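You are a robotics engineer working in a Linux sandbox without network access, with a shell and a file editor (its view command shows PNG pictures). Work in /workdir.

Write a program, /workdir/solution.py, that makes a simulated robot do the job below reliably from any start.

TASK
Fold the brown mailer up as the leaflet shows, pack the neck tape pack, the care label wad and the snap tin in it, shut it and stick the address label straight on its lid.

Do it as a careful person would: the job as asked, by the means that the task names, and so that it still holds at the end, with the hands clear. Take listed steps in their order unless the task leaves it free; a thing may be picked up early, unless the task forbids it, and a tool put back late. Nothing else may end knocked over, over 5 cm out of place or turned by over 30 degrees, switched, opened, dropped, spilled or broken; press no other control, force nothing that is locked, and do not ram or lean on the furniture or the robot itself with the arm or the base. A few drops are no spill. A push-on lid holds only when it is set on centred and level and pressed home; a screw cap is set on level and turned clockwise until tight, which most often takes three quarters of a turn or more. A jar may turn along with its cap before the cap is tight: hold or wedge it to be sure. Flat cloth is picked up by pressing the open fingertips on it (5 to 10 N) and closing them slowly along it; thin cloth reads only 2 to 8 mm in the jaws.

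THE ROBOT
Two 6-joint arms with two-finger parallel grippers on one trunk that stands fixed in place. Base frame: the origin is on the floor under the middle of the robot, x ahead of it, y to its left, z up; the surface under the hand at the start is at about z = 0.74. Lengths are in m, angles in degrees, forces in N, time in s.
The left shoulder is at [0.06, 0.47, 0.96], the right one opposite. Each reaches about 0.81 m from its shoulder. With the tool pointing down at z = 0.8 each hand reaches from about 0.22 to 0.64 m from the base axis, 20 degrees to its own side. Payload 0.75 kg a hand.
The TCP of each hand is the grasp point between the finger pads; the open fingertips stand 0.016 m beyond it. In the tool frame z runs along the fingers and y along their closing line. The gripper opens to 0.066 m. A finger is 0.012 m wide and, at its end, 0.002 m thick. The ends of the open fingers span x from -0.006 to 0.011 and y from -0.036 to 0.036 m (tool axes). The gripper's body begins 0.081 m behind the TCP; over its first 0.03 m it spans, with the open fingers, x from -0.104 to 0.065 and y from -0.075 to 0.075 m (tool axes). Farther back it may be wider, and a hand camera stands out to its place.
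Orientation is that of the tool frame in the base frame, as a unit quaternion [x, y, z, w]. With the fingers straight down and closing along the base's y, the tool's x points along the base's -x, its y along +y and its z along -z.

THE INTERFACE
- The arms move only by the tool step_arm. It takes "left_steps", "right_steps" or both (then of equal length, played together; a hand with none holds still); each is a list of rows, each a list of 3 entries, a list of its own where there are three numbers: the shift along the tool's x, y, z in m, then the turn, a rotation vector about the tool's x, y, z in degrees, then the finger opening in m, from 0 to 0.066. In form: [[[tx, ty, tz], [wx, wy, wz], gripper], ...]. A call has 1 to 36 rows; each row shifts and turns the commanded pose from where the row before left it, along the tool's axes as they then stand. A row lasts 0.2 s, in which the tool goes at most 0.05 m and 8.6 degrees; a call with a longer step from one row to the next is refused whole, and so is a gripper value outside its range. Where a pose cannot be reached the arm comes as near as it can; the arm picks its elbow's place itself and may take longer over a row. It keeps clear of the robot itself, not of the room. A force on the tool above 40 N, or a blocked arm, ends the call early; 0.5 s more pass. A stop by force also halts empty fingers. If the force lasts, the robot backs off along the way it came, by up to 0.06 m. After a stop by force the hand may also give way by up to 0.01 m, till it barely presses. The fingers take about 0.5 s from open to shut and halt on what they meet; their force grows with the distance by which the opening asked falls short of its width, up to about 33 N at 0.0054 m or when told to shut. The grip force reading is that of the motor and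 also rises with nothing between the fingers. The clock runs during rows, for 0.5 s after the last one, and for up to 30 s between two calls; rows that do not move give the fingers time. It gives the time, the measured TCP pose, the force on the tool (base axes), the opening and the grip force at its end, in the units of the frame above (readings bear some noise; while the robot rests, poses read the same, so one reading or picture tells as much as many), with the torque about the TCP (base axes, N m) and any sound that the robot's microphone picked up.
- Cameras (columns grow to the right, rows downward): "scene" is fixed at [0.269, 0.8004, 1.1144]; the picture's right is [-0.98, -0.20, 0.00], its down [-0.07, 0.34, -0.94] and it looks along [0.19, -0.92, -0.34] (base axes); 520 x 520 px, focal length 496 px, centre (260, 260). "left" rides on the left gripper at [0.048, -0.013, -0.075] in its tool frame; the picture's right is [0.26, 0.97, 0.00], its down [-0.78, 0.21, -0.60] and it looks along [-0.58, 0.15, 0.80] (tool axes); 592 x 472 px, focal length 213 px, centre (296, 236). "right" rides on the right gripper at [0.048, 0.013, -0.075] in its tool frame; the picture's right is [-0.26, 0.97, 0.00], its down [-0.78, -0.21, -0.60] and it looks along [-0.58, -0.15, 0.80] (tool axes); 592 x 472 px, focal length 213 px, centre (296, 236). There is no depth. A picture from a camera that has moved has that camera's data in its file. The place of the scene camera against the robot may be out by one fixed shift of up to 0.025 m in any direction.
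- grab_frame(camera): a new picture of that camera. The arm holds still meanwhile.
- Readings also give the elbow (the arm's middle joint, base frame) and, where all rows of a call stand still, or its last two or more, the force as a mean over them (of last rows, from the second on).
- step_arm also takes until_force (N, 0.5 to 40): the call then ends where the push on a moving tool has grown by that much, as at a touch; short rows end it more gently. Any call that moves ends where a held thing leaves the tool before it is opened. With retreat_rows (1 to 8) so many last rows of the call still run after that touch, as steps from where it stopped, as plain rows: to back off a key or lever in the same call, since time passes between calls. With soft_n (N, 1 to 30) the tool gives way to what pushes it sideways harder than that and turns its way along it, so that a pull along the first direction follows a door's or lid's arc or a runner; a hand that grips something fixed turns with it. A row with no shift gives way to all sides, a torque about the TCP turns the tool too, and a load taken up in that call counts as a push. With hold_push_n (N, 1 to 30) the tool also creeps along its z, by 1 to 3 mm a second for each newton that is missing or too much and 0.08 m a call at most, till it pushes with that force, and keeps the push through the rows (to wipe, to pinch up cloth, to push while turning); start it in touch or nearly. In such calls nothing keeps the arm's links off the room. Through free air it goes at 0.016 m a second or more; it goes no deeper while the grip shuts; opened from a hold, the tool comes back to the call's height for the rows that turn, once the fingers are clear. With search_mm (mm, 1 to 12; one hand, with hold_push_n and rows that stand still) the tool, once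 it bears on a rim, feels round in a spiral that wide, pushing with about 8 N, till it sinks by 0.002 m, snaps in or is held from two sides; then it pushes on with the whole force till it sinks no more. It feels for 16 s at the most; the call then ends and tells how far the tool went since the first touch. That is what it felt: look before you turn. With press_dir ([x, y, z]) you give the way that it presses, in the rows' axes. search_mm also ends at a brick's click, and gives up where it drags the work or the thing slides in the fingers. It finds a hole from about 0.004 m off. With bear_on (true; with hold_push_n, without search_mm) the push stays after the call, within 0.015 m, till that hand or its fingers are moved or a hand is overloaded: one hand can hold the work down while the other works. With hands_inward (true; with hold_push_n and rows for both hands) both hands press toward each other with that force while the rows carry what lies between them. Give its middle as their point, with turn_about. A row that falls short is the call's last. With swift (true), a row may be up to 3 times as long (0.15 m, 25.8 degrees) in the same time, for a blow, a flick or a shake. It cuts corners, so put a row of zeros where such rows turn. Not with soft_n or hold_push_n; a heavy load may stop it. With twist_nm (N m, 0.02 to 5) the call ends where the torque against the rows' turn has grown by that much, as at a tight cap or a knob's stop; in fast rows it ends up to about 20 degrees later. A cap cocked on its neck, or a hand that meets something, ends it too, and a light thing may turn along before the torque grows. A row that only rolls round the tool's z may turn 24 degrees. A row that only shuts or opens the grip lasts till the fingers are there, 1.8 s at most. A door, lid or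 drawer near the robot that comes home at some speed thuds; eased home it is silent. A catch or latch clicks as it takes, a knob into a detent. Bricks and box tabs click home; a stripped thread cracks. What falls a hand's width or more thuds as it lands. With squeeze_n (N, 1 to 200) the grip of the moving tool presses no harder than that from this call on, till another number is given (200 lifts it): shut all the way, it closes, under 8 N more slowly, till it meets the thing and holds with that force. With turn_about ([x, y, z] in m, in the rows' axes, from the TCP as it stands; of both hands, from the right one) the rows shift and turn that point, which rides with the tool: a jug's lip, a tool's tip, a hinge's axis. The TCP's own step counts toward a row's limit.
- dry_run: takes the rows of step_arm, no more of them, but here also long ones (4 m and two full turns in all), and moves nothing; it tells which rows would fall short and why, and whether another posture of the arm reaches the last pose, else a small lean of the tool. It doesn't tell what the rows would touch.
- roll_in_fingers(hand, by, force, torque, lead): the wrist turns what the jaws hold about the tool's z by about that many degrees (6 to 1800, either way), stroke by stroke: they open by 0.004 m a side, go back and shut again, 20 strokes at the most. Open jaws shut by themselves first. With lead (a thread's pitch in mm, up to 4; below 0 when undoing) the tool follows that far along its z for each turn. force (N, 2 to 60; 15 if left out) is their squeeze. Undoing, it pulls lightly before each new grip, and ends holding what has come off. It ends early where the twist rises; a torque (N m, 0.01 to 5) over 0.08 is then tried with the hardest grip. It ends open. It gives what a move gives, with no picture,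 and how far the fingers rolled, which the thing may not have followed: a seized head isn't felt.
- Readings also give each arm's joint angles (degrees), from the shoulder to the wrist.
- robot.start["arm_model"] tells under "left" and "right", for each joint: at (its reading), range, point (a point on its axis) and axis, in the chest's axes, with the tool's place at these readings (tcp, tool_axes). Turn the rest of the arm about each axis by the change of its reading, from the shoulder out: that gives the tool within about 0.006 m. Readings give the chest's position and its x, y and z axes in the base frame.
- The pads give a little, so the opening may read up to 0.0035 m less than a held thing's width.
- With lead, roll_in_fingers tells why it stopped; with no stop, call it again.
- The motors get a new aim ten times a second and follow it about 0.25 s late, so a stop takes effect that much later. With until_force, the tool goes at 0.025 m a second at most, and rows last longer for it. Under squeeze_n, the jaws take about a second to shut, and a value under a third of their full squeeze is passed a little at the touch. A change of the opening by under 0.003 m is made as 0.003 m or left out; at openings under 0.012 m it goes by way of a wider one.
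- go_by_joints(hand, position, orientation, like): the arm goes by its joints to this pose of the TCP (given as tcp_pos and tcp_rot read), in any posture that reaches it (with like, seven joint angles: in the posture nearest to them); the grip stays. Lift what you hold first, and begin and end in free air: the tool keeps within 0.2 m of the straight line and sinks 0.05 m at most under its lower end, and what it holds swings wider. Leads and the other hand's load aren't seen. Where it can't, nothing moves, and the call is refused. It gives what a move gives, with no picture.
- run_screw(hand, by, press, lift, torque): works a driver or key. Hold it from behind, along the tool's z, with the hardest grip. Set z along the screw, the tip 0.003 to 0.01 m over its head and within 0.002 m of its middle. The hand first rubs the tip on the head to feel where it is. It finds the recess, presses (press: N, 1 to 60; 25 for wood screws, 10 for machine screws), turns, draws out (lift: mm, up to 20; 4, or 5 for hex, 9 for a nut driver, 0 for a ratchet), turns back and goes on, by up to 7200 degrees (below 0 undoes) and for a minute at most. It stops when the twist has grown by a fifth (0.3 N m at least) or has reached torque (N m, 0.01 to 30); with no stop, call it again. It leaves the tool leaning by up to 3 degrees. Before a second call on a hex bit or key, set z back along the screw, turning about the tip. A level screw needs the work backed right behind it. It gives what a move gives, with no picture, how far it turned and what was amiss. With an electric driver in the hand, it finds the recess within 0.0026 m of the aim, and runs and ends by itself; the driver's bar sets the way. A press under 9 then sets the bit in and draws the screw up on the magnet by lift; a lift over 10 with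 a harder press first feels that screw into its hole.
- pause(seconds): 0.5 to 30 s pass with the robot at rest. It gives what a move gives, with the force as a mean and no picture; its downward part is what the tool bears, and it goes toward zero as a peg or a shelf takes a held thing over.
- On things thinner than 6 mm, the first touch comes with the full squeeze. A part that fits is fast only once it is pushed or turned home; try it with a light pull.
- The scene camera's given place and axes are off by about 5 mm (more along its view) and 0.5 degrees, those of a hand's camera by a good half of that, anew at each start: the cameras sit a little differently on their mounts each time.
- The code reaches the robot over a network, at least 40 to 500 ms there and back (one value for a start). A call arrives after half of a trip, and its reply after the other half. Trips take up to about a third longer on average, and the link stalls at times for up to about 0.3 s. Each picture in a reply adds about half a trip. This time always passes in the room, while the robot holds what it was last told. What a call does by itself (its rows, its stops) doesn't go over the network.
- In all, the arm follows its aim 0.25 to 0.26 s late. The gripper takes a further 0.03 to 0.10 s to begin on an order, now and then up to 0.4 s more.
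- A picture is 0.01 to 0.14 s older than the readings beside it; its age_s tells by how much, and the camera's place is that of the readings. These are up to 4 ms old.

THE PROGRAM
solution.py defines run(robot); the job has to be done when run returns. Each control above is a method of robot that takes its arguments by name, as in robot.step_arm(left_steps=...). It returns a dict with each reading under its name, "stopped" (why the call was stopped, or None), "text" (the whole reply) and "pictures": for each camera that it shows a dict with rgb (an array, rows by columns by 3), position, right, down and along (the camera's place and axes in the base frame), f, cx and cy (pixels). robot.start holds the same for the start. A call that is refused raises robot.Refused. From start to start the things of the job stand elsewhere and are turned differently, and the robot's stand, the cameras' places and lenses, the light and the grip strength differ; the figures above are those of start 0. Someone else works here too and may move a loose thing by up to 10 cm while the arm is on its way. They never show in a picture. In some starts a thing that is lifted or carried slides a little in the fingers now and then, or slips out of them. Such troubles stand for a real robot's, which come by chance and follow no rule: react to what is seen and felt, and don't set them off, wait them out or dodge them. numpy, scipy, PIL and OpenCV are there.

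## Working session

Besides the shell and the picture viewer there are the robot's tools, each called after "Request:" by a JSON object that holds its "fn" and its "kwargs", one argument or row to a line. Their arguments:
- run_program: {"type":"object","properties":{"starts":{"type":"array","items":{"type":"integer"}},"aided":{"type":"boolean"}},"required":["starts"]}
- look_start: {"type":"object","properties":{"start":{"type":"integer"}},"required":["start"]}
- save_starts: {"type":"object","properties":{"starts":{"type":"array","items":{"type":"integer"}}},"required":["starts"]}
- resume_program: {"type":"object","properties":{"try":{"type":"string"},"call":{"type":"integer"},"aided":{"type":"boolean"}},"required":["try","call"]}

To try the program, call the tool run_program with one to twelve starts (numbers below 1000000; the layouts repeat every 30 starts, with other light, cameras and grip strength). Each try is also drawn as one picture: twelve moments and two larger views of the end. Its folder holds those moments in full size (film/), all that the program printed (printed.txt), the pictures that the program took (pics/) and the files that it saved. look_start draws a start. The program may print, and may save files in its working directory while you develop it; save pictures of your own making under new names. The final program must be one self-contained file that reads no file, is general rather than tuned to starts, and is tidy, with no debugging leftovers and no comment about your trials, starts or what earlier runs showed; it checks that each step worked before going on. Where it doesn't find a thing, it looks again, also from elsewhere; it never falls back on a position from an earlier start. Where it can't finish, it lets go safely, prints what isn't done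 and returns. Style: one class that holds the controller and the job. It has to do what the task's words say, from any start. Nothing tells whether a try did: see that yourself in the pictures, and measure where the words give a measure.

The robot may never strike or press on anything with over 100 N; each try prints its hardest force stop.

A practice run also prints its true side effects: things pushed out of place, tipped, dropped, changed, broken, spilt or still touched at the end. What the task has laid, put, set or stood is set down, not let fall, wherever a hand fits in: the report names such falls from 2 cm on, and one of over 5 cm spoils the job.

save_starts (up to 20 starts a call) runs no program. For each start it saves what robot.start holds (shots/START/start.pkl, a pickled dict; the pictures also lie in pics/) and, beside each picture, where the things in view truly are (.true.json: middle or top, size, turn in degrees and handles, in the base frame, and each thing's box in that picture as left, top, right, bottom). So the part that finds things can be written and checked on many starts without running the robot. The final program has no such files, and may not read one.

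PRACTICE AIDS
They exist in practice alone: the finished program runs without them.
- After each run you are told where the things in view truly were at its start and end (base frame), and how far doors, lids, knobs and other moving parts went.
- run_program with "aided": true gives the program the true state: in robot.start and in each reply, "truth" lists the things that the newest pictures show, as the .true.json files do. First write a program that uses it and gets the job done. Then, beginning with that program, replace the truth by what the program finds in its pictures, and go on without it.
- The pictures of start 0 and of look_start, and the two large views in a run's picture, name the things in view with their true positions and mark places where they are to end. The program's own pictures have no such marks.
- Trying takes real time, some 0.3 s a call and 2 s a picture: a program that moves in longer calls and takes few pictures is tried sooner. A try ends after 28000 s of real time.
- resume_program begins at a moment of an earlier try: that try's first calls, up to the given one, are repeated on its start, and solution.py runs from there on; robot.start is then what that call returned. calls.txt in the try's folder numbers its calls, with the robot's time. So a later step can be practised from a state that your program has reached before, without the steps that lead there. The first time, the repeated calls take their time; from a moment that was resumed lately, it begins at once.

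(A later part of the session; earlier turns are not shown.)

```bash
cd /workdir && cat src/e_fold.py src/f_lid.py src/g_pack.py src/h_label.py
```

```text
    # ---------------------------------------------------------------- small skills

    def stand_by(self, hand):
        self.reach(hand, pose((-20, 190, 170), facing(-75, 42), 66))

    def glance(self, cameras, ranges=None, **options):
        """Looks with these cameras, and updates the mailer's place and the folds that have a range."""
        views = [self.look(camera) for camera in cameras]
        self.scan_folds(views, ranges or {})
        self.fit_mailer(views, list(ranges or {}), **{"radii": (20, 12, 6, 3, 2), **options})
        self.seen(views, ranges)  #D

    def observe(self, ranges=None):
        for hand in HANDS:
            self.stand_by(hand)
        self.glance(HANDS, ranges)

    def wait(self, seconds):
        self.reading = self.robot.pause(seconds=seconds)

    def pinch(self, hand):
        """Shuts the fingers, and tells whether there is card between them."""
        gap = self.grip(hand, 0)
        self.say("pinch", hand, gap)  #D
        return 1.2 < gap < 6

    def hold_floor(self, hand, u=-20, v=25, gap=50):
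        return self.press_on(hand, pose((u, v, 0), facing(-90, 22), gap))

    def drag(self, hand, goal):
        hold = self.hold_floor(hand)
        self.box = np.array(goal, float)
        self.play(hand, hold, speed=0.05, spin=12, free=False, wait=2)
        self.let_up(hand)

    def pry(self, hand, u, edge, hinge, turn, top):
        """Sets the outer fingertip on the table beside a flap, pushes into its edge and swings it up."""
        def at(v, w, inward=0.0, down=0.0, slope=0.0):
            return pose((u, v, w), turn, 40, (0, -inward * cos(slope), -inward * sin(slope) - down), finger=1)

        def arc(angle, inward=7.0, down=0.0, radius=edge - hinge - 1.2):
            return at(hinge + radius * cos(angle), table + radius * sin(angle), inward, down, angle)

        self.reach(hand, at(edge + 7, 45))
        self.glance([hand], radii=(10, 6, 3, 2))
        self.play(hand, at(edge + 5, 7), speed=0.06)
        self.settle(hand)
        self.play(hand, at(edge + 5, 2), at(edge + 5, 2, down=8), speed=0.02, free=False, wait=1)
        tip, axes = self.tip(hand)
        table = 1000 * (tip[2] + SIDE[hand] * axes[2, 1] * 0.02 - TABLE)
        self.play(hand, arc(0, down=8), speed=0.02, free=False, wait=1)
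        self.play(hand, arc(0, down=5), arc(0, down=2.5), arc(0), arc(3), *map(arc, np.linspace(10, top, 6)),
                  speed=0.05, free=False)
        self.play(hand, arc(top - 5, 0, 0, edge - hinge + 20), speed=0.05, free=False)

    def crease(self, hand, press, angle):
        """Bears down on a wall ever harder till it lies at the angle, and gives the crease time to set."""
        depth = self.placed(press(angle), SIDE[hand]).p[2]
        for force in range(8, 28, 2):
            self.play(hand, press(min(angle, 128 + 1.8 * force), force), speed=0.03, free=False, wait=5)
            self.say("crease", force, 1000 * (self.tip(hand)[0][2] - depth), self.force(hand))  #D
            if self.tip(hand)[0][2] < depth + 0.002:
                break
        self.play(hand, press(angle, force / 2), speed=0.03, free=False)
        self.wait(10)

    # ---------------------------------------------------------------- front and back walls

    def lift_wing(self):
        self.press_on("right", pose((165, 30, 0), facing(-55, 33)), 15)
        self.pry("left", 183, 136.3, 81.6, ry(-8) @ facing(-90, 14, -90), 62)
        self.glance(["left"], {"left wing": (0, 45)})
        self.let_up("right")

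    def on_lid(self, back, gap=0.0, **angles):
        """The left hand's pinch on the lid's edge, with the back wall at this angle."""
        return self.riding(self.lid_pinch._replace(gap=gap / 1000), "lid", {"back": back, **angles})

    def take_lid(self):
        """Slips a finger under the lifted wing, raises the lid on it and pinches the lid."""
        def fork(v, angle, lift=2, lean=52):
            return pose((56.6 + 113.4 * cos(angle), v, lift + 113.4 * sin(angle)), facing(-90, lean, 90 + 0.95 * angle),
                        40, finger=-1)

        self.lid_pinch = LID_PINCH
        self.hold_floor("right", -25)
        self.reach("left", fork(160, 0, 50, 40))
        self.play("left", fork(145, 0, 5, 40), speed=0.08)
        self.play("left", fork(108, 0, 5, 40), fork(100, 6, 3, 40), speed=0.05)
        self.play("left", fork(90, 13, lean=44), fork(76, 20), *[fork(64, a) for a in (28, 45, 60, 78)], speed=0.08)
        self.angles.update({"back": 79, "lid": 7, "left wing": 20})
        self.glance(["right"])
        self.play("left", self.on_lid(64, 40), speed=0.05)
        held = self.pinch("left")
        self.angles.update({"back": 64, "lid": 0, "left wing": 4})
        self.let_up("right")
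        return held

    def take_front(self):
        """Tips the blank up by its lid, so that the right hand can pinch the front wall."""
        self.stand_by("right")
        self.play("left", self.on_lid(82), self.on_lid(100), self.on_lid(120, lid=-8), pushing(self.on_lid(138, lid=-18), 0, 0, -5),
                  speed=0.08, wait=5, free=False)
        self.snap("138", "right")  #D
        self.play("left", self.on_lid(120, lid=-8, lift=5), self.on_lid(100, lift=12), self.on_lid(80, lift=20),
                  self.on_lid(60, lift=45), self.on_lid(48, lift=70), self.on_lid(36, lift=90), speed=0.1, wait=2)
        self.angles.update(back=61, floor=25, lift=90)
        self.reach("right", drawn_back(self.on_front(0, 66, slant=15), 0.06))
        views = [self.look(h) for h in HANDS]
        scores = {tilt: self.agreement(views, {**self.angles, "floor": tilt, "back": 36 + tilt}, self.box)
                  for tilt in range(0, 56, 3)}
        tilt = max(scores, key=scores.get)
        self.angles.update(floor=tilt, back=36 + tilt)
        self.fit_mailer(views, ("floor", "back", "lift"), radii=(20, 12, 6, 3, 2))
        self.seen(views, ("floor", "back", "lift"))  #D
        self.lid_pinch = self.on_panel("left", "lid")
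        aim = self.on_front(0, 66, slant=10)
        self.play("right", drawn_back(aim, 0.04), aim, speed=0.06)
        return self.pinch("right")

    def on_front(self, front, gap=0.0, slant=0.0, **angles):
        """The right hand's pinch on the front wall's edge."""
        angles = {**self.angles, **angles}
        aim, steeper = (self.riding(FRONT_PINCH, "front", {**angles, "front": front + more}) for more in (0, slant))
        return Aim(aim.p, steeper.turn, gap / 1000)

    def raise_front(self):
        """Lowers the blank while the front wall comes up, then presses that wall far over with the outer finger."""
        def press(angle, force=0.0):
            spot = self.riding(pose((-102, 40, 0), DOWN), "front", {"front": angle}).p * 1000
            turn = ry(np.interp(angle, (90, 105, 140), (0, 12, -5))) @ facing(-90, 12)
            return pose(spot, turn, 62, (0.25 * force, 0, -force), finger=-1)

        tilt, back = self.angles["floor"], self.angles["back"]
        stages = [(25, 0.85 * tilt, 70), (45, 0.6 * tilt, 38), (65, 0.3 * tilt, 10), (90, 0, -1), (105, 0, -1)]
        self.play_both([self.on_lid(back, floor=t, lift=lift) for _, t, lift in stages],
                       [self.on_front(front, floor=t, lift=lift) for front, t, lift in stages], speed=0.06, free=False)
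        self.angles.update(floor=0, lift=0)
        self.snap("105", "left", "right")  #D
        self.play("right", press(105), speed=0.06, free=False)
        self.play("right", press(115, 2), press(128, 4), press(141, 8), speed=0.04, free=False)
        self.crease("right", press, 161)
        self.snap("front deep", "right", "left")  #D
        self.play("right", *map(press, (140, 120, 100, 85, 75)), speed=0.06)
        self.move({"right": shifted(self.aim["right"], UP * 0.06)})
        self.angles.update({"front": 95, "left front ear": -35, "right front ear": -35})

    def crease_back(self):
        """Presses the back wall far over by the lid, which is left leaning back out of the way."""
        def press(back, force=0.0):
            return pushing(self.on_lid(back, lid=np.interp(back, (80, 100, 130, 165), (0, -7, -36, -62))), 0, 0, -force)

        self.stand_by("right")
        self.play("left", press(80), press(100), press(115, 2), press(130, 5), press(141, 8), speed=0.06, free=False)
        self.crease("left", press, 165)
        self.snap("back deep", "right", "scene")  #D
        self.play("left", *[self.on_lid(b, lid=np.interp(b, (90, 165), (-30, -62)), lift=2) for b in (150, 135, 118, 104, 92)],
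                  speed=0.08, free=False)
        self.grip("left", 40)
        self.move({"left": drawn_back(self.aim["left"], 0.08)})
        self.angles.update({"back": 90, "lid": -32, "left back ear": -35, "right back ear": -35})

    # ---------------------------------------------------------------- ears and side walls

    def fold_ear(self, hand, wall):
        """Pinches an ear, turns it far round and keeps it there, so that it springs back to about square."""
        way, name = (1 if wall == "back" else -1), f"left {wall} ear"

        def hold(angle, gap=0.0, stand=89.0):
            lean = np.interp(angle, (0, 35, 90, 140), (33, 22, 26, 14)) if way > 0 else 0.0
            turn = pointing((-way * cos(lean), -sin(lean), 0), np.array([0.0, way, 0.0]))
            return self.riding(pose((way * 95, 122, 1.5), turn, gap), name, {wall: stand, name: angle})

        flat = hold(0, 44, min(self.angles[wall], 90))
        start = flat._replace(p=hold(self.angles[f"{hand} {wall} ear"], 0, self.angles[wall]).p)
        self.reach(hand, drawn_back(start, 0.05))
        self.play(hand, start, flat, speed=0.08)
        if not self.pinch(hand):
            return False
        self.play(hand, *map(hold, (0, 20, 40, 60, 80, 100, 120, 135, 146)), speed=0.06, free=False)
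        self.wait(10)
        self.snap("ear", OTHER[hand], hand)  #D
        self.play(hand, *map(hold, (130, 110, 90)), pushing(hold(88, stand=92), 0, 0, -4), speed=0.06, free=False, wait=2)
        self.play(hand, hold(88, stand=92), free=False)
        self.grip(hand, 25)
        self.move({hand: drawn_back(self.aim[hand], 0.05)})
        self.angles[f"{hand} {wall} ear"] = 85
        return True

    def fold_ears(self, hand):
        self.stand_by(hand)
        self.press_on(OTHER[hand], pose((0, 165, 0), facing(-30, 8), 50))
        done = all(self.fold_ear(hand, wall) for wall in ("back", "front"))
        self.let_up(OTHER[hand], back=0.09)
        return done

    def raise_side(self, hand):
        """Pries the side flap off the table, pinches its end and carries it up."""
        def fork(v, w):
            return pose((0, v, w), facing(-90, 40, -90), 40, finger=1)

        def carry(outer, curl, gap=0.0):
            aim = pose((0, 207, 1.5), rz(outer / 8) @ facing(-90, 90, -90), gap)
            return self.riding(aim, "left inner", {"left outer": outer, "left top": curl / 2, "left inner": curl / 2})

        self.pry(hand, 0, 224.7, 160, facing(-90, 14, -90), 60)
        self.glance([hand], {f"{hand} inner": (0, 45)})
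        self.play(hand, fork(250, 40), fork(245, 6), speed=0.08)
        self.play(hand, fork(208, 8), fork(200, 20), fork(192, 35), carry(0, 52, 40), speed=0.05)
        if not self.pinch(hand):
            return False
        self.play(hand, *[carry(*stage) for stage in ((15, 45), (30, 38), (45, 30), (60, 22), (75, 14), (85, 8))],
                  speed=0.06, free=False, wait=5)
        self.snap("raised", OTHER[hand])  #D
        self.play(hand, carry(72, 16), carry(58, 24), speed=0.06, free=False)
        self.grip(hand, 50)
        self.move({hand: drawn_back(self.aim[hand], 0.06)})
        self.angles.update({f"{hand} outer": 49, f"{hand} top": 5, f"{hand} inner": 19})
        return True

    @staticmethod
    def leading(v, w, lean, gap=66):
        return pose((-4, v, w), ry(np.interp(lean, (15, 33), (-12, 0))) @ facing(-90, lean, -90), gap, finger=-1)

    def rolling(self, curl, lean, radius=38):
        """The leading finger on the inner panel when that has come so far round, the other finger outside the wall."""
        v, w = 86.3 - radius * sin(curl) + 1.5 * cos(curl), 65.5 + radius * cos(curl) + 1.5 * sin(curl)
        gap = max((95.5 - v) / cos(lean), (94.7 - v) * cos(lean) - (66 - w) * (sin(lean) + 1 / 16))
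        return self.leading(v, w, lean, min(66, gap))

    def start_roll(self, hand):
        """Pushes the raised flap upright and its end over the ears, down between the front and back walls."""
        self.play(hand, *[self.leading(*stage) for stage in ((195, 150, 30), (190, 88, 35), (170, 88, 35))], speed=0.1)
        self.play(hand, *[self.leading(*stage) for stage in ((135, 96, 35), (100, 100, 35), (69, 86, 35), (55, 76, 34))],
                  *[self.rolling(*stage) for stage in ((90, 33), (105, 29), (120, 25))], speed=0.06, free=False)
        self.angles.update({f"{hand} outer": 90, f"{hand} top": 70, f"{hand} inner": 50})

    def lock_side(self, hand):
        """Closes the roll. Leaning outward, the inner finger lifts the tabs over the floor; upright, it drops them."""
        self.clicks = 0
        self.play(hand, self.rolling(135, 15, 48), self.rolling(150, 4, 52), speed=0.04, free=False)
        for lean in (-10, -15, -20):
            self.play(hand, self.rolling(158, lean + 3, 52), self.rolling(170, lean, 49), self.rolling(180, lean, 47),
                      speed=0.01, spin=10, free=False, wait=2)
            self.snap("lifted", OTHER[hand])  #D
            self.play(hand, self.rolling(180, 0, 48), speed=0.01, spin=10, free=False, wait=2)
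            if self.clicks < 2 and self.grip(hand, 0, wait=5, squeeze_n=7) < 13:
                self.play(hand, pushing(self.rolling(180, 0, 54)._replace(gap=0.0), 0, 0, -10), speed=0.01, free=False, wait=2)
                self.play(hand, self.rolling(180, 0, 54)._replace(gap=0.0), free=False, squeeze_n=200)
            if self.clicks:
                self.angles.update({f"{hand} top": 85, f"{hand} inner": 95})
                return True
        return False

    def hold_wall(self, hand):
        """Clamps a finished side wall between the fingers."""
        astride = pose((-25, 90, 41), ry(-10) @ facing(-90, 0, 90), 36)
        self.reach(hand, drawn_back(astride, 0.065))
        self.play(hand, astride, speed=0.06)
        self.settle(hand)
        gap = self.grip(hand, 0, squeeze_n=200)
        self.say("wall", hand, gap)  #D
        return 6.5 < gap < 11.5

    def slide(self, hands, goal):
        """Slides the mailer to a new place with the hands that are on it."""
        holds = {hand: self.on_panel(hand, "floor") for hand in hands}
        self.box = np.array(goal, float)
        self.move({hand: self.placed(hold, SIDE[hand]) for hand, hold in holds.items()}, speed=0.06, spin=15, free=False, wait=2)

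    def leave_wall(self, hand):
        self.grip(hand, 34)
        self.move({hand: drawn_back(self.aim[hand], 0.075)})

    # ---------------------------------------------------------------- lid flaps and shutting

    def bend_flap(self, hand, flap, spot, skews, camera, angle):
        """Pinches a flap of the lid and turns it inward; it springs back to a good half of the angle."""
        name = flap if flap == "tuck" else f"{hand} {flap}"

        def hold(fold, gap=0.0):
            skew = np.interp(fold, (0, 110), skews)
            turn = pointing((-sin(skew), -cos(skew), 0), camera * np.array([-cos(skew), sin(skew), 0]))
            panel = name.replace("right", "left")
            return self.riding(pose((*spot, 1.5), turn, gap), panel, {**self.angles, panel: fold})

        start = hold(self.angles[name], 40)
        self.reach(hand, drawn_back(start, 0.05))
        self.play(hand, start, speed=0.08)
        if not self.pinch(hand):
            return False
        self.play(hand, *map(hold, np.linspace(self.angles[name], angle, 7)), speed=0.06, free=False, wait=10)
        self.snap(name, hand)  #D
        self.angles[name] = 0.56 * angle
        self.play(hand, *map(hold, np.linspace(angle, self.angles[name], 4)), speed=0.06, free=False)
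        self.grip(hand, 24)
        self.move({hand: drawn_back(self.aim[hand], 0.05)})
        return True

    def crimp_wing(self, hand, angle):
        """Pushes a wing over and squeezes it against the lid, with one finger behind the lid."""
        def squeeze(fold, radius=40.0, play=0.0):
            v, w = 81.6 + radius * cos(fold) + 1.5 * sin(fold), 1.5 + radius * sin(fold) - 1.5 * cos(fold)
            turn = pointing((-sin(20), -cos(20), 0), np.array([-1.0, 0, 0]))
            return self.riding(pose((186, v + 2, w), turn, w + play, finger=np.sign(turn[2, 1])), "lid", self.angles)

        start = squeeze(self.angles[f"{hand} wing"] - 22, play=22)
        self.reach(hand, drawn_back(start, 0.03))
        self.play(hand, start, *[squeeze(fold, play=12) for fold in np.linspace(self.angles[f"{hand} wing"], 118, 5)],
                  speed=0.05, free=False)
        self.snap("pushed", hand)  #D
        self.play(hand, *map(squeeze, np.linspace(122, angle, 6)), speed=0.02, free=False, wait=2)
        self.say("crimp", self.reading[f"{hand}_finger_gap"], self.aim[hand].gap)  #D
        self.wait(10)
        self.snap("crimped", hand)  #D
        self.play(hand, *[squeeze(fold, play=8) for fold in (150, 135, 120, 100, 80)], speed=0.05, free=False)
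        self.move({hand: drawn_back(self.aim[hand], 0.04)})
        self.angles[f"{hand} wing"] = 0.595 * angle

    def pin_wall(self, hand):
        """Presses on top of a side wall from outside, clear of the wing that is to slide in beside it."""
        aim = pose((12, 89.5, 66.5), facing(-90, 38, -90), 0)
        self.reach(hand, drawn_back(aim, 0.05))
        self.play(hand, shifted(aim, UP * 0.006), speed=0.06)
        self.settle(hand)
        self.play(hand, aim, pushing(aim, 0, 0, -15), speed=0.02, free=False, wait=1)
        self.relax(hand)

    def shut_lid(self, hand):
        """Draws the lid forward, then nips lid and tuck flap so that the flap dips in behind the front wall."""
        def on(panel, u, lid, tuck=0.0):
            return 1000 * self.riding(pose((u, 34, 0), DOWN), panel, {"back": 90, "lid": lid, "tuck": tuck}).p

        def finger(spot, far, lean, gap):
            turn = ry(-lean) @ facing(-90, 4)
            return pose(spot, turn, gap, finger=far * np.sign(turn[0, 1]))

        def draw(lid):
            return finger(on("lid", 211, lid) + (np.interp(lid, (0, 45), (10, 2)), 0, 0), -1, 0, 20)

        def nip(lid, tuck, force=0.0):
            chord = on("lid", 187, lid) - on("tuck", 266, lid, tuck)
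            lean = max(-10, np.degrees(np.arctan2(chord[2], chord[0])))
            aim = finger(on("tuck", 266, lid, tuck), -1, lean, min(66, np.linalg.norm(chord)))
            return pushing(aim, *aim.turn[:, 2] * force)

        def shut(lid, lean=0):
            return pushing(finger(on("lid", 187, lid), 1, lean, 62), 0, 0, -3)

        behind = draw(self.angles["lid"] - 8)
        self.reach(hand, drawn_back(behind, 0.085))
        self.play(hand, behind, speed=0.08)
        self.play(hand, *map(draw, np.linspace(self.angles["lid"], 52, 9)), speed=0.06, free=False, wait=10)
        self.snap("drawn", hand)  #D
        tuck = self.angles["tuck"]
        self.play(hand, draw(38), draw(24), shifted(draw(24), UP * 0.04), shifted(nip(24, tuck), UP * 0.02), speed=0.08)
        self.snap("over", hand, "scene")  #D
        for stage in ([nip(24, tuck), nip(35, tuck + 8, 1), nip(44, 80, 2)], [nip(47, 95, 3), nip(50, 108, 4), nip(52, 119, 5)],
                      [nip(58, 119, 5), nip(65, 115, 5)], [shut(68, 15), shut(80, 8)], [shut(90), pushing(shut(90), 0, 0, -10)]):
            self.play(hand, *stage, speed=0.04, free=False, wait=2)
            self.snap("shutting", hand, "scene"); self.say("aim", 1000 * self.to_box(self.aim[hand].p), self.aim[hand].gap, self.reading[f"{hand}_finger_gap"])  #D

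    # ---------------------------------------------------------------- packing

    @staticmethod
    def item_grip(lean, gap):
        """The fingers astride an item, in the item's frame: the origin under its middle, x along it."""
        return pose((2, 0, 6.5), facing(0, lean), gap)

    def pick(self, name, place, yaw):
        """Takes an item across its width. Returns whether it is in the fingers."""
        width = ITEMS[name].size[1]
        headings = yaw + (np.arange(0, 360, 30) if name == "snap tin" else np.array([0, 180]))
        aims = [moved(self.item_grip(17, min(66, width + 20)), rz(heading), place) for heading in headings]
        aim = max(aims, key=lambda aim: self.comfort("left", aim))
        self.travel("left", drawn_back(aim, 0.06))
        self.move({"left": drawn_back(aim, 0.022)}, speed=0.06)
        self.settle("left")
        self.move({"left": aim}, speed=0.04)
        gap = self.grip("left", 0, wait=6, squeeze_n=12)
        self.say("held", name, gap)  #D
        self.move({"left": shifted(self.aim["left"], UP * 0.03)}, speed=0.05, carrying=True)
        return abs(1000 * self.reading["left_finger_gap"] - width) < 6

    def stow(self, name):
        """Sets the item down in the box; near a side wall it is tilted so that the fingers clear that wall."""
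        (_, width, _), berth, tilt = ITEMS[name]
        edge = np.array([0, -np.sign(tilt) * width / 2000, 0])
        down = moved(self.item_grip(17, 0), rx(tilt), edge - rx(tilt) @ edge + (0.005, berth / 1000, CARD))
        over = drawn_back(down, 0.085)
        self.play("left", pose((-20, 150, 100), facing(-10, 20)), over, speed=0.1, carrying=True)
        self.snap("over", "left", "right")  #D
        self.play("left", drawn_back(down, 0.012), speed=0.05, carrying=True)
        self.settle("left")
        self.play("left", pushing(down, 0, 0, -2), speed=0.02, free=False, wait=1)
        self.snap("down", "left", "right")  #D
        self.grip("left", width + 8, squeeze_n=200)
        self.play("left", drawn_back(down, 0.02)._replace(gap=None), speed=0.03)
        self.play("left", over._replace(gap=None), speed=0.08)

    # ---------------------------------------------------------------- the label

    @staticmethod
    def label_grip(along, height, gap=0.0):
        """The lower fingertip at the label's right end, in a frame under the label's middle with y along it."""
        turn = rz(90) @ ry(28) @ rz(-14) @ pointing((1, 0, 0), np.array([0, 1.0, 0]))
        return pose((-11, along, height), turn, gap, finger=-np.sign(turn[2, 1]))

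    def peel_label(self, place, yaw):
        """Lifts the label's overhanging end on one finger, pinches it and peels the label off along its length."""
        def at(*stage):
            return moved(self.label_grip(*stage), rz(yaw), place)

        under = at(-30, -13, 28)
        self.travel("right", drawn_back(under, 0.06))
        self.move({"right": drawn_back(under, 0.025)}, speed=0.05)
        self.settle("right")
        self.move({"right": under}, speed=0.03)
        self.move({"right": [at(-28, -4, 16), at(-27, 2, 9), at(-26.5, 7, 7)]}, speed=0.02, free=False)
        self.grip("right", 0)
        self.move({"right": [at(-26, 12), at(-22, 24), at(-16, 39), at(-10, 70)]}, speed=0.03, free=False)

    def lay_label(self):
        """Rolls the label onto the lid from its free end, and pins that end while the fingers come away."""
        def at(along, height, gap=0.0):
            return self.placed(self.label_grip(along, 65 + height, gap), 1)

        self.move({"right": at(-17, 70)}, speed=0.1)
        self.move({"right": at(-17, 50)}, speed=0.05)
        self.settle("right")
        self.move({"right": [at(-17, 38), at(-21, 29), at(-25, 18), at(-27, 8)]}, speed=0.02, free=False)
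        pin = pose((0, 26, 65), facing(-90, 30), 20)
        self.reach("left", drawn_back(pin, 0.04))
        self.play("left", shifted(pin, UP * 0.005), speed=0.05)
        self.play("left", pushing(pin, 0, 0, -8), speed=0.02, free=False, wait=1)
        self.move({"right": at(-27, 7, 10)}, speed=0.02, free=False, wait=3)
        self.move({"right": at(-60, 7, 10)}, speed=0.02, free=False)
        self.move({"right": at(-90, 50, 10)}, speed=0.08)
        self.stand_by("right")
        self.let_up("left", back=0.004)

    def press_label(self):
        """Dabs the label down all along; stroking would drag the box."""
        for along in np.linspace(38, -38, 9):
            dab = pose((0, along, 65), facing(-90, 30), 20)
            self.play("left", shifted(dab, UP * 0.008), speed=0.05, free=False)
            self.play("left", dab, pushing(dab, 0, 0, -9), speed=0.03, free=False, wait=2)
            self.play("left", shifted(dab, UP * 0.008), speed=0.03, free=False)
```

```bash
cd /workdir && cat dev.py wrap.py mk.sh last.sh mock.py plan.py; for f in e34 e35 e36 e37 e38; do echo "#### $f"; cat $f.py; done
```

```text
import pickle as _pk, time as _time, os as _os
np.set_printoptions(linewidth=220, suppress=True, precision=1)
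class Spy:
    strict=True
    def __init__(s, robot):
        s.r=robot; s.start=robot.start; s.Refused=robot.Refused; s.n=0; s.truth={}; s.last=robot.start; s.note(robot.start); s.pics=0; s.job=None
    def note(s, r):
        for t in r.get('truth') or []: s.truth[t['name'].replace('brown mailer ','')]=dict(t,n=s.n)
    def __getattr__(s, name):
        f=getattr(s.r,name)
        def g(**k):
            r=f(**k); s.n+=1; s.note(r); s.last=r
            if r.get('stopped'):
                say('  STOP',s.n,name,r['stopped'][:110])
                if s.strict and 'left the tool' not in r['stopped']: raise SystemExit
            for line in r['text'].split('\n'):
                if not line.startswith(('time_s','left_','right_','chest','left joints','right joints','taken','stopped','stops so far')): say('  text',s.n,line[:160])
            return r
        return g
_out=open('out.txt','w')
def say(*a):
    import builtins; builtins.print(*a,file=_out,flush=True)
print=say
SHORT={'front wall':'F','back wall':'B','lid':'L','tuck flap':'T','left front ear':'lfe','left back ear':'lbe','right front ear':'rfe','right back ear':'rbe','left outer wall':'lo','left wall top':'lt','left inner wall':'li','right outer wall':'ro','right wall top':'rt','right inner wall':'ri','left lid wing':'lw','right lid wing':'rw'}
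LONG={'front wall':'front','back wall':'back','lid':'lid','tuck flap':'tuck','left outer wall':'left outer','left wall top':'left top','left inner wall':'left inner','right outer wall':'right outer','right wall top':'right top','right inner wall':'right inner','left lid wing':'left wing','right lid wing':'right wing'}
class Dev(MailerJob):
    quiet=[k for k in SHORT if "ear" in k or "outer" in k or "top" in k or "inner" in k]
    def __init__(s, robot, state=None):
        s.spy=Spy(robot); s.k=0; s.clicks=0
        if state is None: super().__init__(s.spy)
        else:
            d=_pk.load(open(state,'rb')); s.__dict__.update({k:Aim(*v[1:]) if isinstance(v,tuple) and isinstance(v[0],str) and v[0]=='Aim' else v for k,v in d['d'].items()}); s.aim={h:Aim(*a) for h,a in s.aim.items()}; s.spy.n=d['n']; s.spy.truth=d['truth']; s.robot=s.spy; s.prepare_model(); s.truth_obstacles()
    def mark(s, name):
        d={k:v for k,v in s.__dict__.items() if k not in('robot','spy','cover','edge','face','obstacles','k')}
        d['aim']={h:tuple(a) for h,a in s.aim.items()}
        d={k:('Aim',)+tuple(v) if isinstance(v,Aim) else v for k,v in d.items()}
        d['reading']={k:v for k,v in s.reading.items() if k!='pictures'}
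        _pk.dump(dict(d=d,n=s.spy.n,truth=s.spy.truth),open(f'{name}.pkl','wb')); say('MARK',name,'call',s.spy.n,'t',s.reading['time_s'])
    def tell(s, tag=''):
        T=s.spy.truth; m=T.get('brown mailer'); o=''
        if m: o+=f"box {m['centre']} {m['yaw']+90:.0f} t{m['tilt']} "
        o+=' '.join(f"{SHORT[k]}={t['now']:.0f}"+('' if t['n']==s.spy.n else '?') for k,t in sorted(T.items(),key=lambda kv:list(SHORT).index(kv[0]) if kv[0] in SHORT else 0) if k in SHORT and abs(t["now"])>0.7 and k not in s.quiet)
        say(f'[{s.spy.n}]',tag,o,'|',' '.join(f"{h[0]}{s.to_box(s.tip(h)[0])*1000} F{np.round(s.force(h)).astype(int)}" for h in HANDS if s.tip(h)[0][2]<0.96))
    def snap(s, tag, *cams):
        n0=s.spy.n; vs=[s.look(c) for c in cams or ('scene',)]; s.keep(vs,tag)
        for t in s.spy.truth.values():
            if t['n']>n0: t['n']=s.spy.n
        s.tell(tag); return vs
    def true_angles(s):
        for k,t in s.spy.truth.items():
            if k in SHORT: s.angles[LONG.get(k,k)]=t['now']
    def force(s,h): return np.array(s.reading[f'{h}_wrist_force'])
    def say(s,*a): say('   ',*a)
    def seen(s,views,names=()):
        s.keep(views,'see'); n0=s.spy.n-len(views)
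        for t in s.spy.truth.values():
            if t['n']>n0: t['n']=s.spy.n
        s.tell('see'); say('      fit',s.box*(1000,1000,1),{k:round(float(s.angles[k]),1) for k in names or ()})
        _pk.dump(([{k:v for k,v in w.items() if k not in('blue','brown','dark','card')} for w in views],s.box,dict(s.angles),dict(s.spy.truth)),open(f'view{s.spy.n}.pkl','wb'))
    def keep(s,views,tag):
        for v in views:
            s.k+=1; im=v['rgb'] if v['camera']=='scene' else v['rgb'][::-1,::-1]
            im=np.ascontiguousarray(im[...,::-1]); cv2.putText(im,f'{s.k} {tag} {s.spy.n}',(6,18),0,0.6,(0,255,255),2); cv2.imwrite(f's{s.k:03d}.png',im)
    def truth_obstacles(s):
        pts=[]
        for c,yaw,size in (((0.416,-0.287),-94,(120,118,75)),((0.355,-0.283),-94,(89,44,76)),((0.481,0.392),134,(110,190,26))):
            p=block((-size[0]/2,size[0]/2),(-size[1]/2,size[1]/2),(-size[2],0),8); pts.append(p@rz(yaw).T+(*c,TABLE))
        for z in np.arange(0,0.27,0.01): pts.append(np.c_[np.full(40,0.67+z*0.55),np.linspace(-0.2,0.2,40),np.full(40,TABLE+z)])
        s.obstacles=cKDTree(np.vstack(pts))
_run=run
def run(robot):
    import traceback
    try: _run(robot)
    except SystemExit: say('EXIT')
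    except Exception as e: say('ERROR',repr(e)[:200],' > '.join(f'{f.name}:{f.lineno}' for f in traceback.extract_tb(e.__traceback__)[1:]))
#!/bin/bash
cd /workdir; cat $(LC_ALL=C ls src/*.py) dev.py $1 wrap.py > solution.py; python3 -c "import ast;ast.parse(open('solution.py').read())"
#!/bin/bash
cd /workdir; D=$(ls -d runs/*/ | sort | tail -1); echo $D; cat $D/out.txt | cut -c1-260
ls $D/s[0-9]*.png >/dev/null 2>&1 && python3 - "$D" "${1:-4}" "${2:-0.8}" <<'P'
import sys,glob
from mont import mont
mont(sorted(glob.glob(sys.argv[1]+'s[0-9]*.png')),'dbg/a.png',int(sys.argv[2]),float(sys.argv[3]),rot=False)
P
"""runs an experiment's motions without the robot: python3 mock.py eN.py"""
import sys,numpy as np
from off import load
g,_=load()
from scipy.spatial.transform import Rotation
from scipy.spatial import cKDTree
Dev=g['Dev']; Job=g['MailerJob']
SRC=g['SRC'].split('\n')
def where(st):
    st=[f for f in st if f.filename==sys.argv[1] or f.filename=='sol' and f.name not in('play','play_both','reach','travel','move','rows_to')]
    return '>'.join(f.name if f.filename=='sol' else str(f.lineno) for f in st)+(' `'+SRC[st[-1].lineno-1].strip()[:60]+'`' if st[-1].filename=='sol' else '')
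class Mock(Dev):
    def __init__(s,robot,state=None):
        class R: start={}; Refused=Exception
        super().__init__(R(),state); s.robot=s; s.log=[]
    def step_arm(s,**k): return dict(s.reading,stopped=None,left_finger_gap=0.003,right_finger_gap=0.003)
    def pause(s,**k): return s.reading
    def joints(s,h): return s.planned[h]
    def rows_to(s,hand,aims):
        try: out=Job.rows_to(s,hand,aims)
        except g['Setback']:
            for a in aims:
                if s.joints_for(hand,a.p,a.turn) is None: print('  UNREACHABLE',hand,s.to_box(a.p)*1000,s.solve(hand,a.p-0.016*a.turn[:,2],a.turn)); break
            raise
        s.log+=[(hand,a) for a in aims]; return out
    def move(s,paths,**k):
        s.log=[]; Job.move(s,paths,**k)
        import traceback; ln=where(traceback.extract_stack())
        for h in paths:
            A=[a for hh,a in s.log if hh==h]; H=np.vstack([s.hull(a) for a in A[::2]])
            q=np.array([s.joints_for(h,a.p,a.turn) for a in A[::2]]); R=g['RANGES']
            m=np.c_[np.minimum(q-R[:,0],R[:,1]-q),q[:,2]-25,q[:,4]-8].min(0)
            pl=np.maximum(H[:,0]-0.184,H[:,2]-0.86).min()*1000; ob=s.obstacles.query(H)[0].min()*1000; low=(H[:,2].min()-0.74)*1000
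            ot=cKDTree(s.hull(s.aim[g['OTHER'][h]])).query(H)[0].min()*1000
            C=s.card_points(s.angles,s.box); Bd=np.vstack([a.p+g['GRIPPER_BODY']@a.turn.T for a in A[::2]]); dd,ii=cKDTree(C).query(Bd); nm=list(g['PANELS'])[s.face[1][ii[dd.argmin()]]]
            w=[f'{n}={v:.0f}' for n,v,lim in ((f'ease(j{m.argmin()})',m.min(),8),('plinth',pl,8),('obst',ob,15),('low',low,8),('other',ot,25),(nm,dd.min()*1000,15)) if v<lim]
            if w: print('  line',ln,h,*w)
        return True
    def look(s,c): return None
    def snap(s,*a): return []
    def tell(s,*a): pass
    def mark(s,*a): pass
    def fit_mailer(s,*a,**k): return np.zeros(9)
    def scan_folds(s,*a,**k): pass
    def seen(s,*a): pass
    def agreement(s,v,angles,box): return -abs(angles.get('floor',0)-24)
g['Dev']=Mock; g['say']=lambda *a:None
exec(compile(open(sys.argv[1]).read(),sys.argv[1],'exec'),g)
try: g['run'](None); print('mock ok')
except g['Setback'] as e:
    import traceback; print('FAILED line',where(traceback.extract_tb(e.__traceback__)),e)
from off import load
import numpy as np,sys,time,truth
g,j=load('/workdir/runs/010_start5/cal.pkl'); globals().update({k:v for k,v in g.items() if not k.startswith('_') and k not in('print','say')})
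L,R=HANDS
def walls(j): j.lift_wing(); j.angles['left wing']=22; j.take_lid(); j.take_front(); j.raise_front(); j.crease_back()
def c1(j): j.press_on(R,pose((5,35,0),facing(-30,15,-90),0)); j.raise_side(L); j.start_roll(L)
def c2(j): j.reach(L,j.rolling(120,25)); j.lock_side(L)
def d1(j): j.hold_wall(L); j.raise_side(R); j.start_roll(R)
def d2(j): j.reach(R,j.rolling(120,25)); j.hold_wall(L); j.lock_side(R)
def eL(j): j.hold_wall(R); j.bend_flap(L,'tuck',(271,58),(25,20),-1,115); j.bend_flap(L,'wing',(186,122),(55,25),1,105); j.crimp_wing(L,160)
def eR(j): j.hold_wall(L); j.bend_flap(R,'wing',(186,122),(55,25),1,105); j.crimp_wing(R,160)
def pk(j):
    for n in ITEMS: j.reach(L,pose((-20,150,100),facing(-10,20))); j.stow(n)
def sh(j): j.pin_wall(R); j.shut_lid(L); j.angles.update(lid=90,tuck=90)
def lb(j): j.travel(R,j.placed(j.label_grip(-17,135),1)); j.lay_label(); j.press_label()
ST=dict(walls=walls,earL=lambda j:j.fold_ears(L),earR=lambda j:j.fold_ears(R),c=lambda j:(c1(j),c2(j)),d1=d1,d2=d2,eL=eL,eR=eR,pk=pk,sh=sh,lb=lb)
for s in map(int,sys.argv[1:]):
    T=truth.load(s); j.truth_obstacles(T); m=T['brown mailer']; j.box=np.array([*m['centre'][:2],m['yaw']+90]); j.angles=dict.fromkeys(PANELS,0.0); o=f'{s:2d} '
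    for n,st in ST.items():
        t=time.time(); b=j.best_place(st); mv=b is not j.box and np.any(b!=j.box); j.box=b; k=min(j.margins,key=j.margins.get)
        o+=f"{n}"+(f"({b[0]*100:.0f},{b[1]*100:.0f},{b[2]:.0f})" if mv else '')+(f"[{k[0]}{k[-4]}{j.margins[k]}]" if j.margins[k]<8 else '')+' '
        j.rehearsal=[]; st(j); j.rehearsal=None
    print(o,flush=True)
#### e34
def run(robot):
    j=Dev(robot,'/workdir/runs/058_start5/deep.pkl'); L,R='left','right'
    j.move({R: shifted(j.aim[R], UP * 0.06)}); j.angles.update({'front':95,'left front ear':-35,'right front ear':-35})
    j.crease_back()
    W={'front':(70,110),'back':(60,110),'lid':(-60,0)}
    j.observe({**W,**{f'{h} {w} ear':(-60,10) for h in HANDS for w in('front','back')}}); j.mark('walls')
    assert j.fold_ears('left'); j.observe({**W,'left front ear':(40,110),'left back ear':(40,110)}); j.mark('lears')
    assert j.fold_ears('right'); j.observe({**W,'right front ear':(40,110),'right back ear':(40,110)}); j.mark('ears')
    j.press_on('right',pose((8,44,0),facing(-20,8),24))
    if not j.raise_side('left'): return
    j.snap('rest','left','right'); j.mark('side')
    j.start_roll(L); j.angles.update({'left outer':90,'left top':25,'left inner':95}); j.snap('120',R,L); j.mark('r120')
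    j.let_up(R,back=0.09); j.stand_by(R)
    for st in ((135,20),(150,14),(160,9),(170,4),(180,0)):
        j.play(L,j.rolling(*st),speed=0.03,free=False,wait=1); j.snap(str(st),R)
    j.mark('r180')
    say(j.grip(L,0,squeeze_n=5,wait=6)); j.snap('shut',R); j.mark('shut')
    a=j.rolling(180,0)._replace(gap=0.0)
    for f in (4,8,12):
        j.play(L,pushing(shifted(a,-UP*f/2000),0,0,-f),speed=0.02,free=False,wait=3); j.snap(f'down{f}',R)
    j.mark('down')
#### e35
def run(robot):
    j=Dev(robot,'/workdir/runs/061_start5/r120.pkl'); L,R='left','right'
    j.let_up(R,back=0.09); j.stand_by(R)
    say(j.lock_side(L)); j.snap('locked',R)
    j.slide_by_wall(L,(0.325,0.15,0)); j.observe(); j.mark('left')
    top=pose((0,90,66),facing(-90,20),0)
    j.reach(L,drawn_back(top,0.04)); j.play(L,top,speed=0.04)
    for f in (6,14):
        j.play(L,pushing(top,0,0,-f),speed=0.02,free=False,wait=2); j.snap(f'top{f}',L,R)
    j.let_up(L); j.snap('after',L,R)
    hold=j.press_on(L,pose((8,44,0),facing(-20,8),24))
    if not j.raise_side(R): return
    j.snap('rest',L,R); j.mark('side')
    j.start_roll(R); j.snap('120',R,L); j.mark('r120')
    a=[j.on_panel(h,'floor') for h in HANDS]; j.box=np.array([0.33,0.02,0]); j.play_both([a[0]],[a[1]],speed=0.05,free=False,wait=2); j.snap('moved',R,L)
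    j.let_up(L,back=0.09); j.stand_by(L)
    say(j.lock_side(R)); j.snap('locked',L); j.mark('locked')
    j.slide_by_wall(R,(0.33,0.02,0)); j.observe({'lid':(-50,0)}); j.mark('right')
#### e36
def run(robot):
    j=Dev(robot,'/workdir/runs/064_start5/left.pkl'); L,R='left','right'
    say(j.hold_wall(L)); j.snap('held',R)
    j.move({L:pushing(j.aim[L],0,0,-5)},free=False)
    if not j.raise_side(R): return
    j.snap('rest',L,R); j.mark('side')
    j.start_roll(R); j.snap('120',R,L); j.mark('r120')
    j.slide(HANDS,(0.33,0.02,0)); j.snap('moved',R,L)
    j.leave_wall(L); j.stand_by(L); j.snap('left off',L)
    say(j.lock_side(R)); j.snap('locked',L); j.mark('locked')
    j.grip(R,0,squeeze_n=200); j.slide([R],(0.33,0.02,0)); j.leave_wall(R); j.observe({'lid':(-50,0)}); j.mark('right')
#### e37
def run(robot):
    j=Dev(robot,'/workdir/runs/065_start5/right.pkl'); L,R='left','right'
    say(j.hold_wall(R)); j.slide([R],(0.315,0.0,0)); j.move({R:pushing(j.aim[R],0,0,-4)},free=False)
    j.stand_by(L); j.glance([L],{'lid':(-45,-10),'tuck':(-10,20),'left wing':(0,30)})
    assert j.bend_flap(L,'tuck',(271,58),(25,20),-1,115)
    j.stand_by(L); j.glance([L],{'lid':(-45,-10),'tuck':(40,90),'left wing':(0,30)}); j.mark('tuck')
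    assert j.bend_flap(L,'wing',(186,122),(55,25),1,105)
    j.snap('bent',L); j.mark('bent')
    j.crimp_wing(L,158)
    j.stand_by(L); j.glance([L],{'lid':(-45,-10),'tuck':(40,90),'left wing':(60,120)}); j.mark('lwing')
#### e38
def run(robot):
    j=Dev(robot,'/workdir/runs/066_start5/lwing.pkl'); L,R='left','right'
    j.leave_wall(R); j.stand_by(R)
    say(j.hold_wall(L)); j.slide([L],(0.315,0.04,0)); j.move({L:pushing(j.aim[L],0,0,-4)},free=False)
    j.stand_by(R); j.glance([R],{'lid':(-45,-10),'right wing':(-10,20)})
    assert j.bend_flap(R,'wing',(186,122),(55,25),1,105)
    j.crimp_wing(R,156)
    j.stand_by(R); j.slide([L],(0.325,0.02,0)); j.leave_wall(L)
    j.observe({'lid':(-45,-10),'tuck':(40,90),'right wing':(60,120)}); j.mark('wings')
    j.pin_wall(R); j.snap('pinned',L,R); j.mark('pinned')
    j.shut_lid(L); j.mark('pressed')
    j.let_up(L); j.snap('up',L,R); j.wait(10); j.let_up(R); j.observe({'lid':(40,95)}); j.mark('shut')
```

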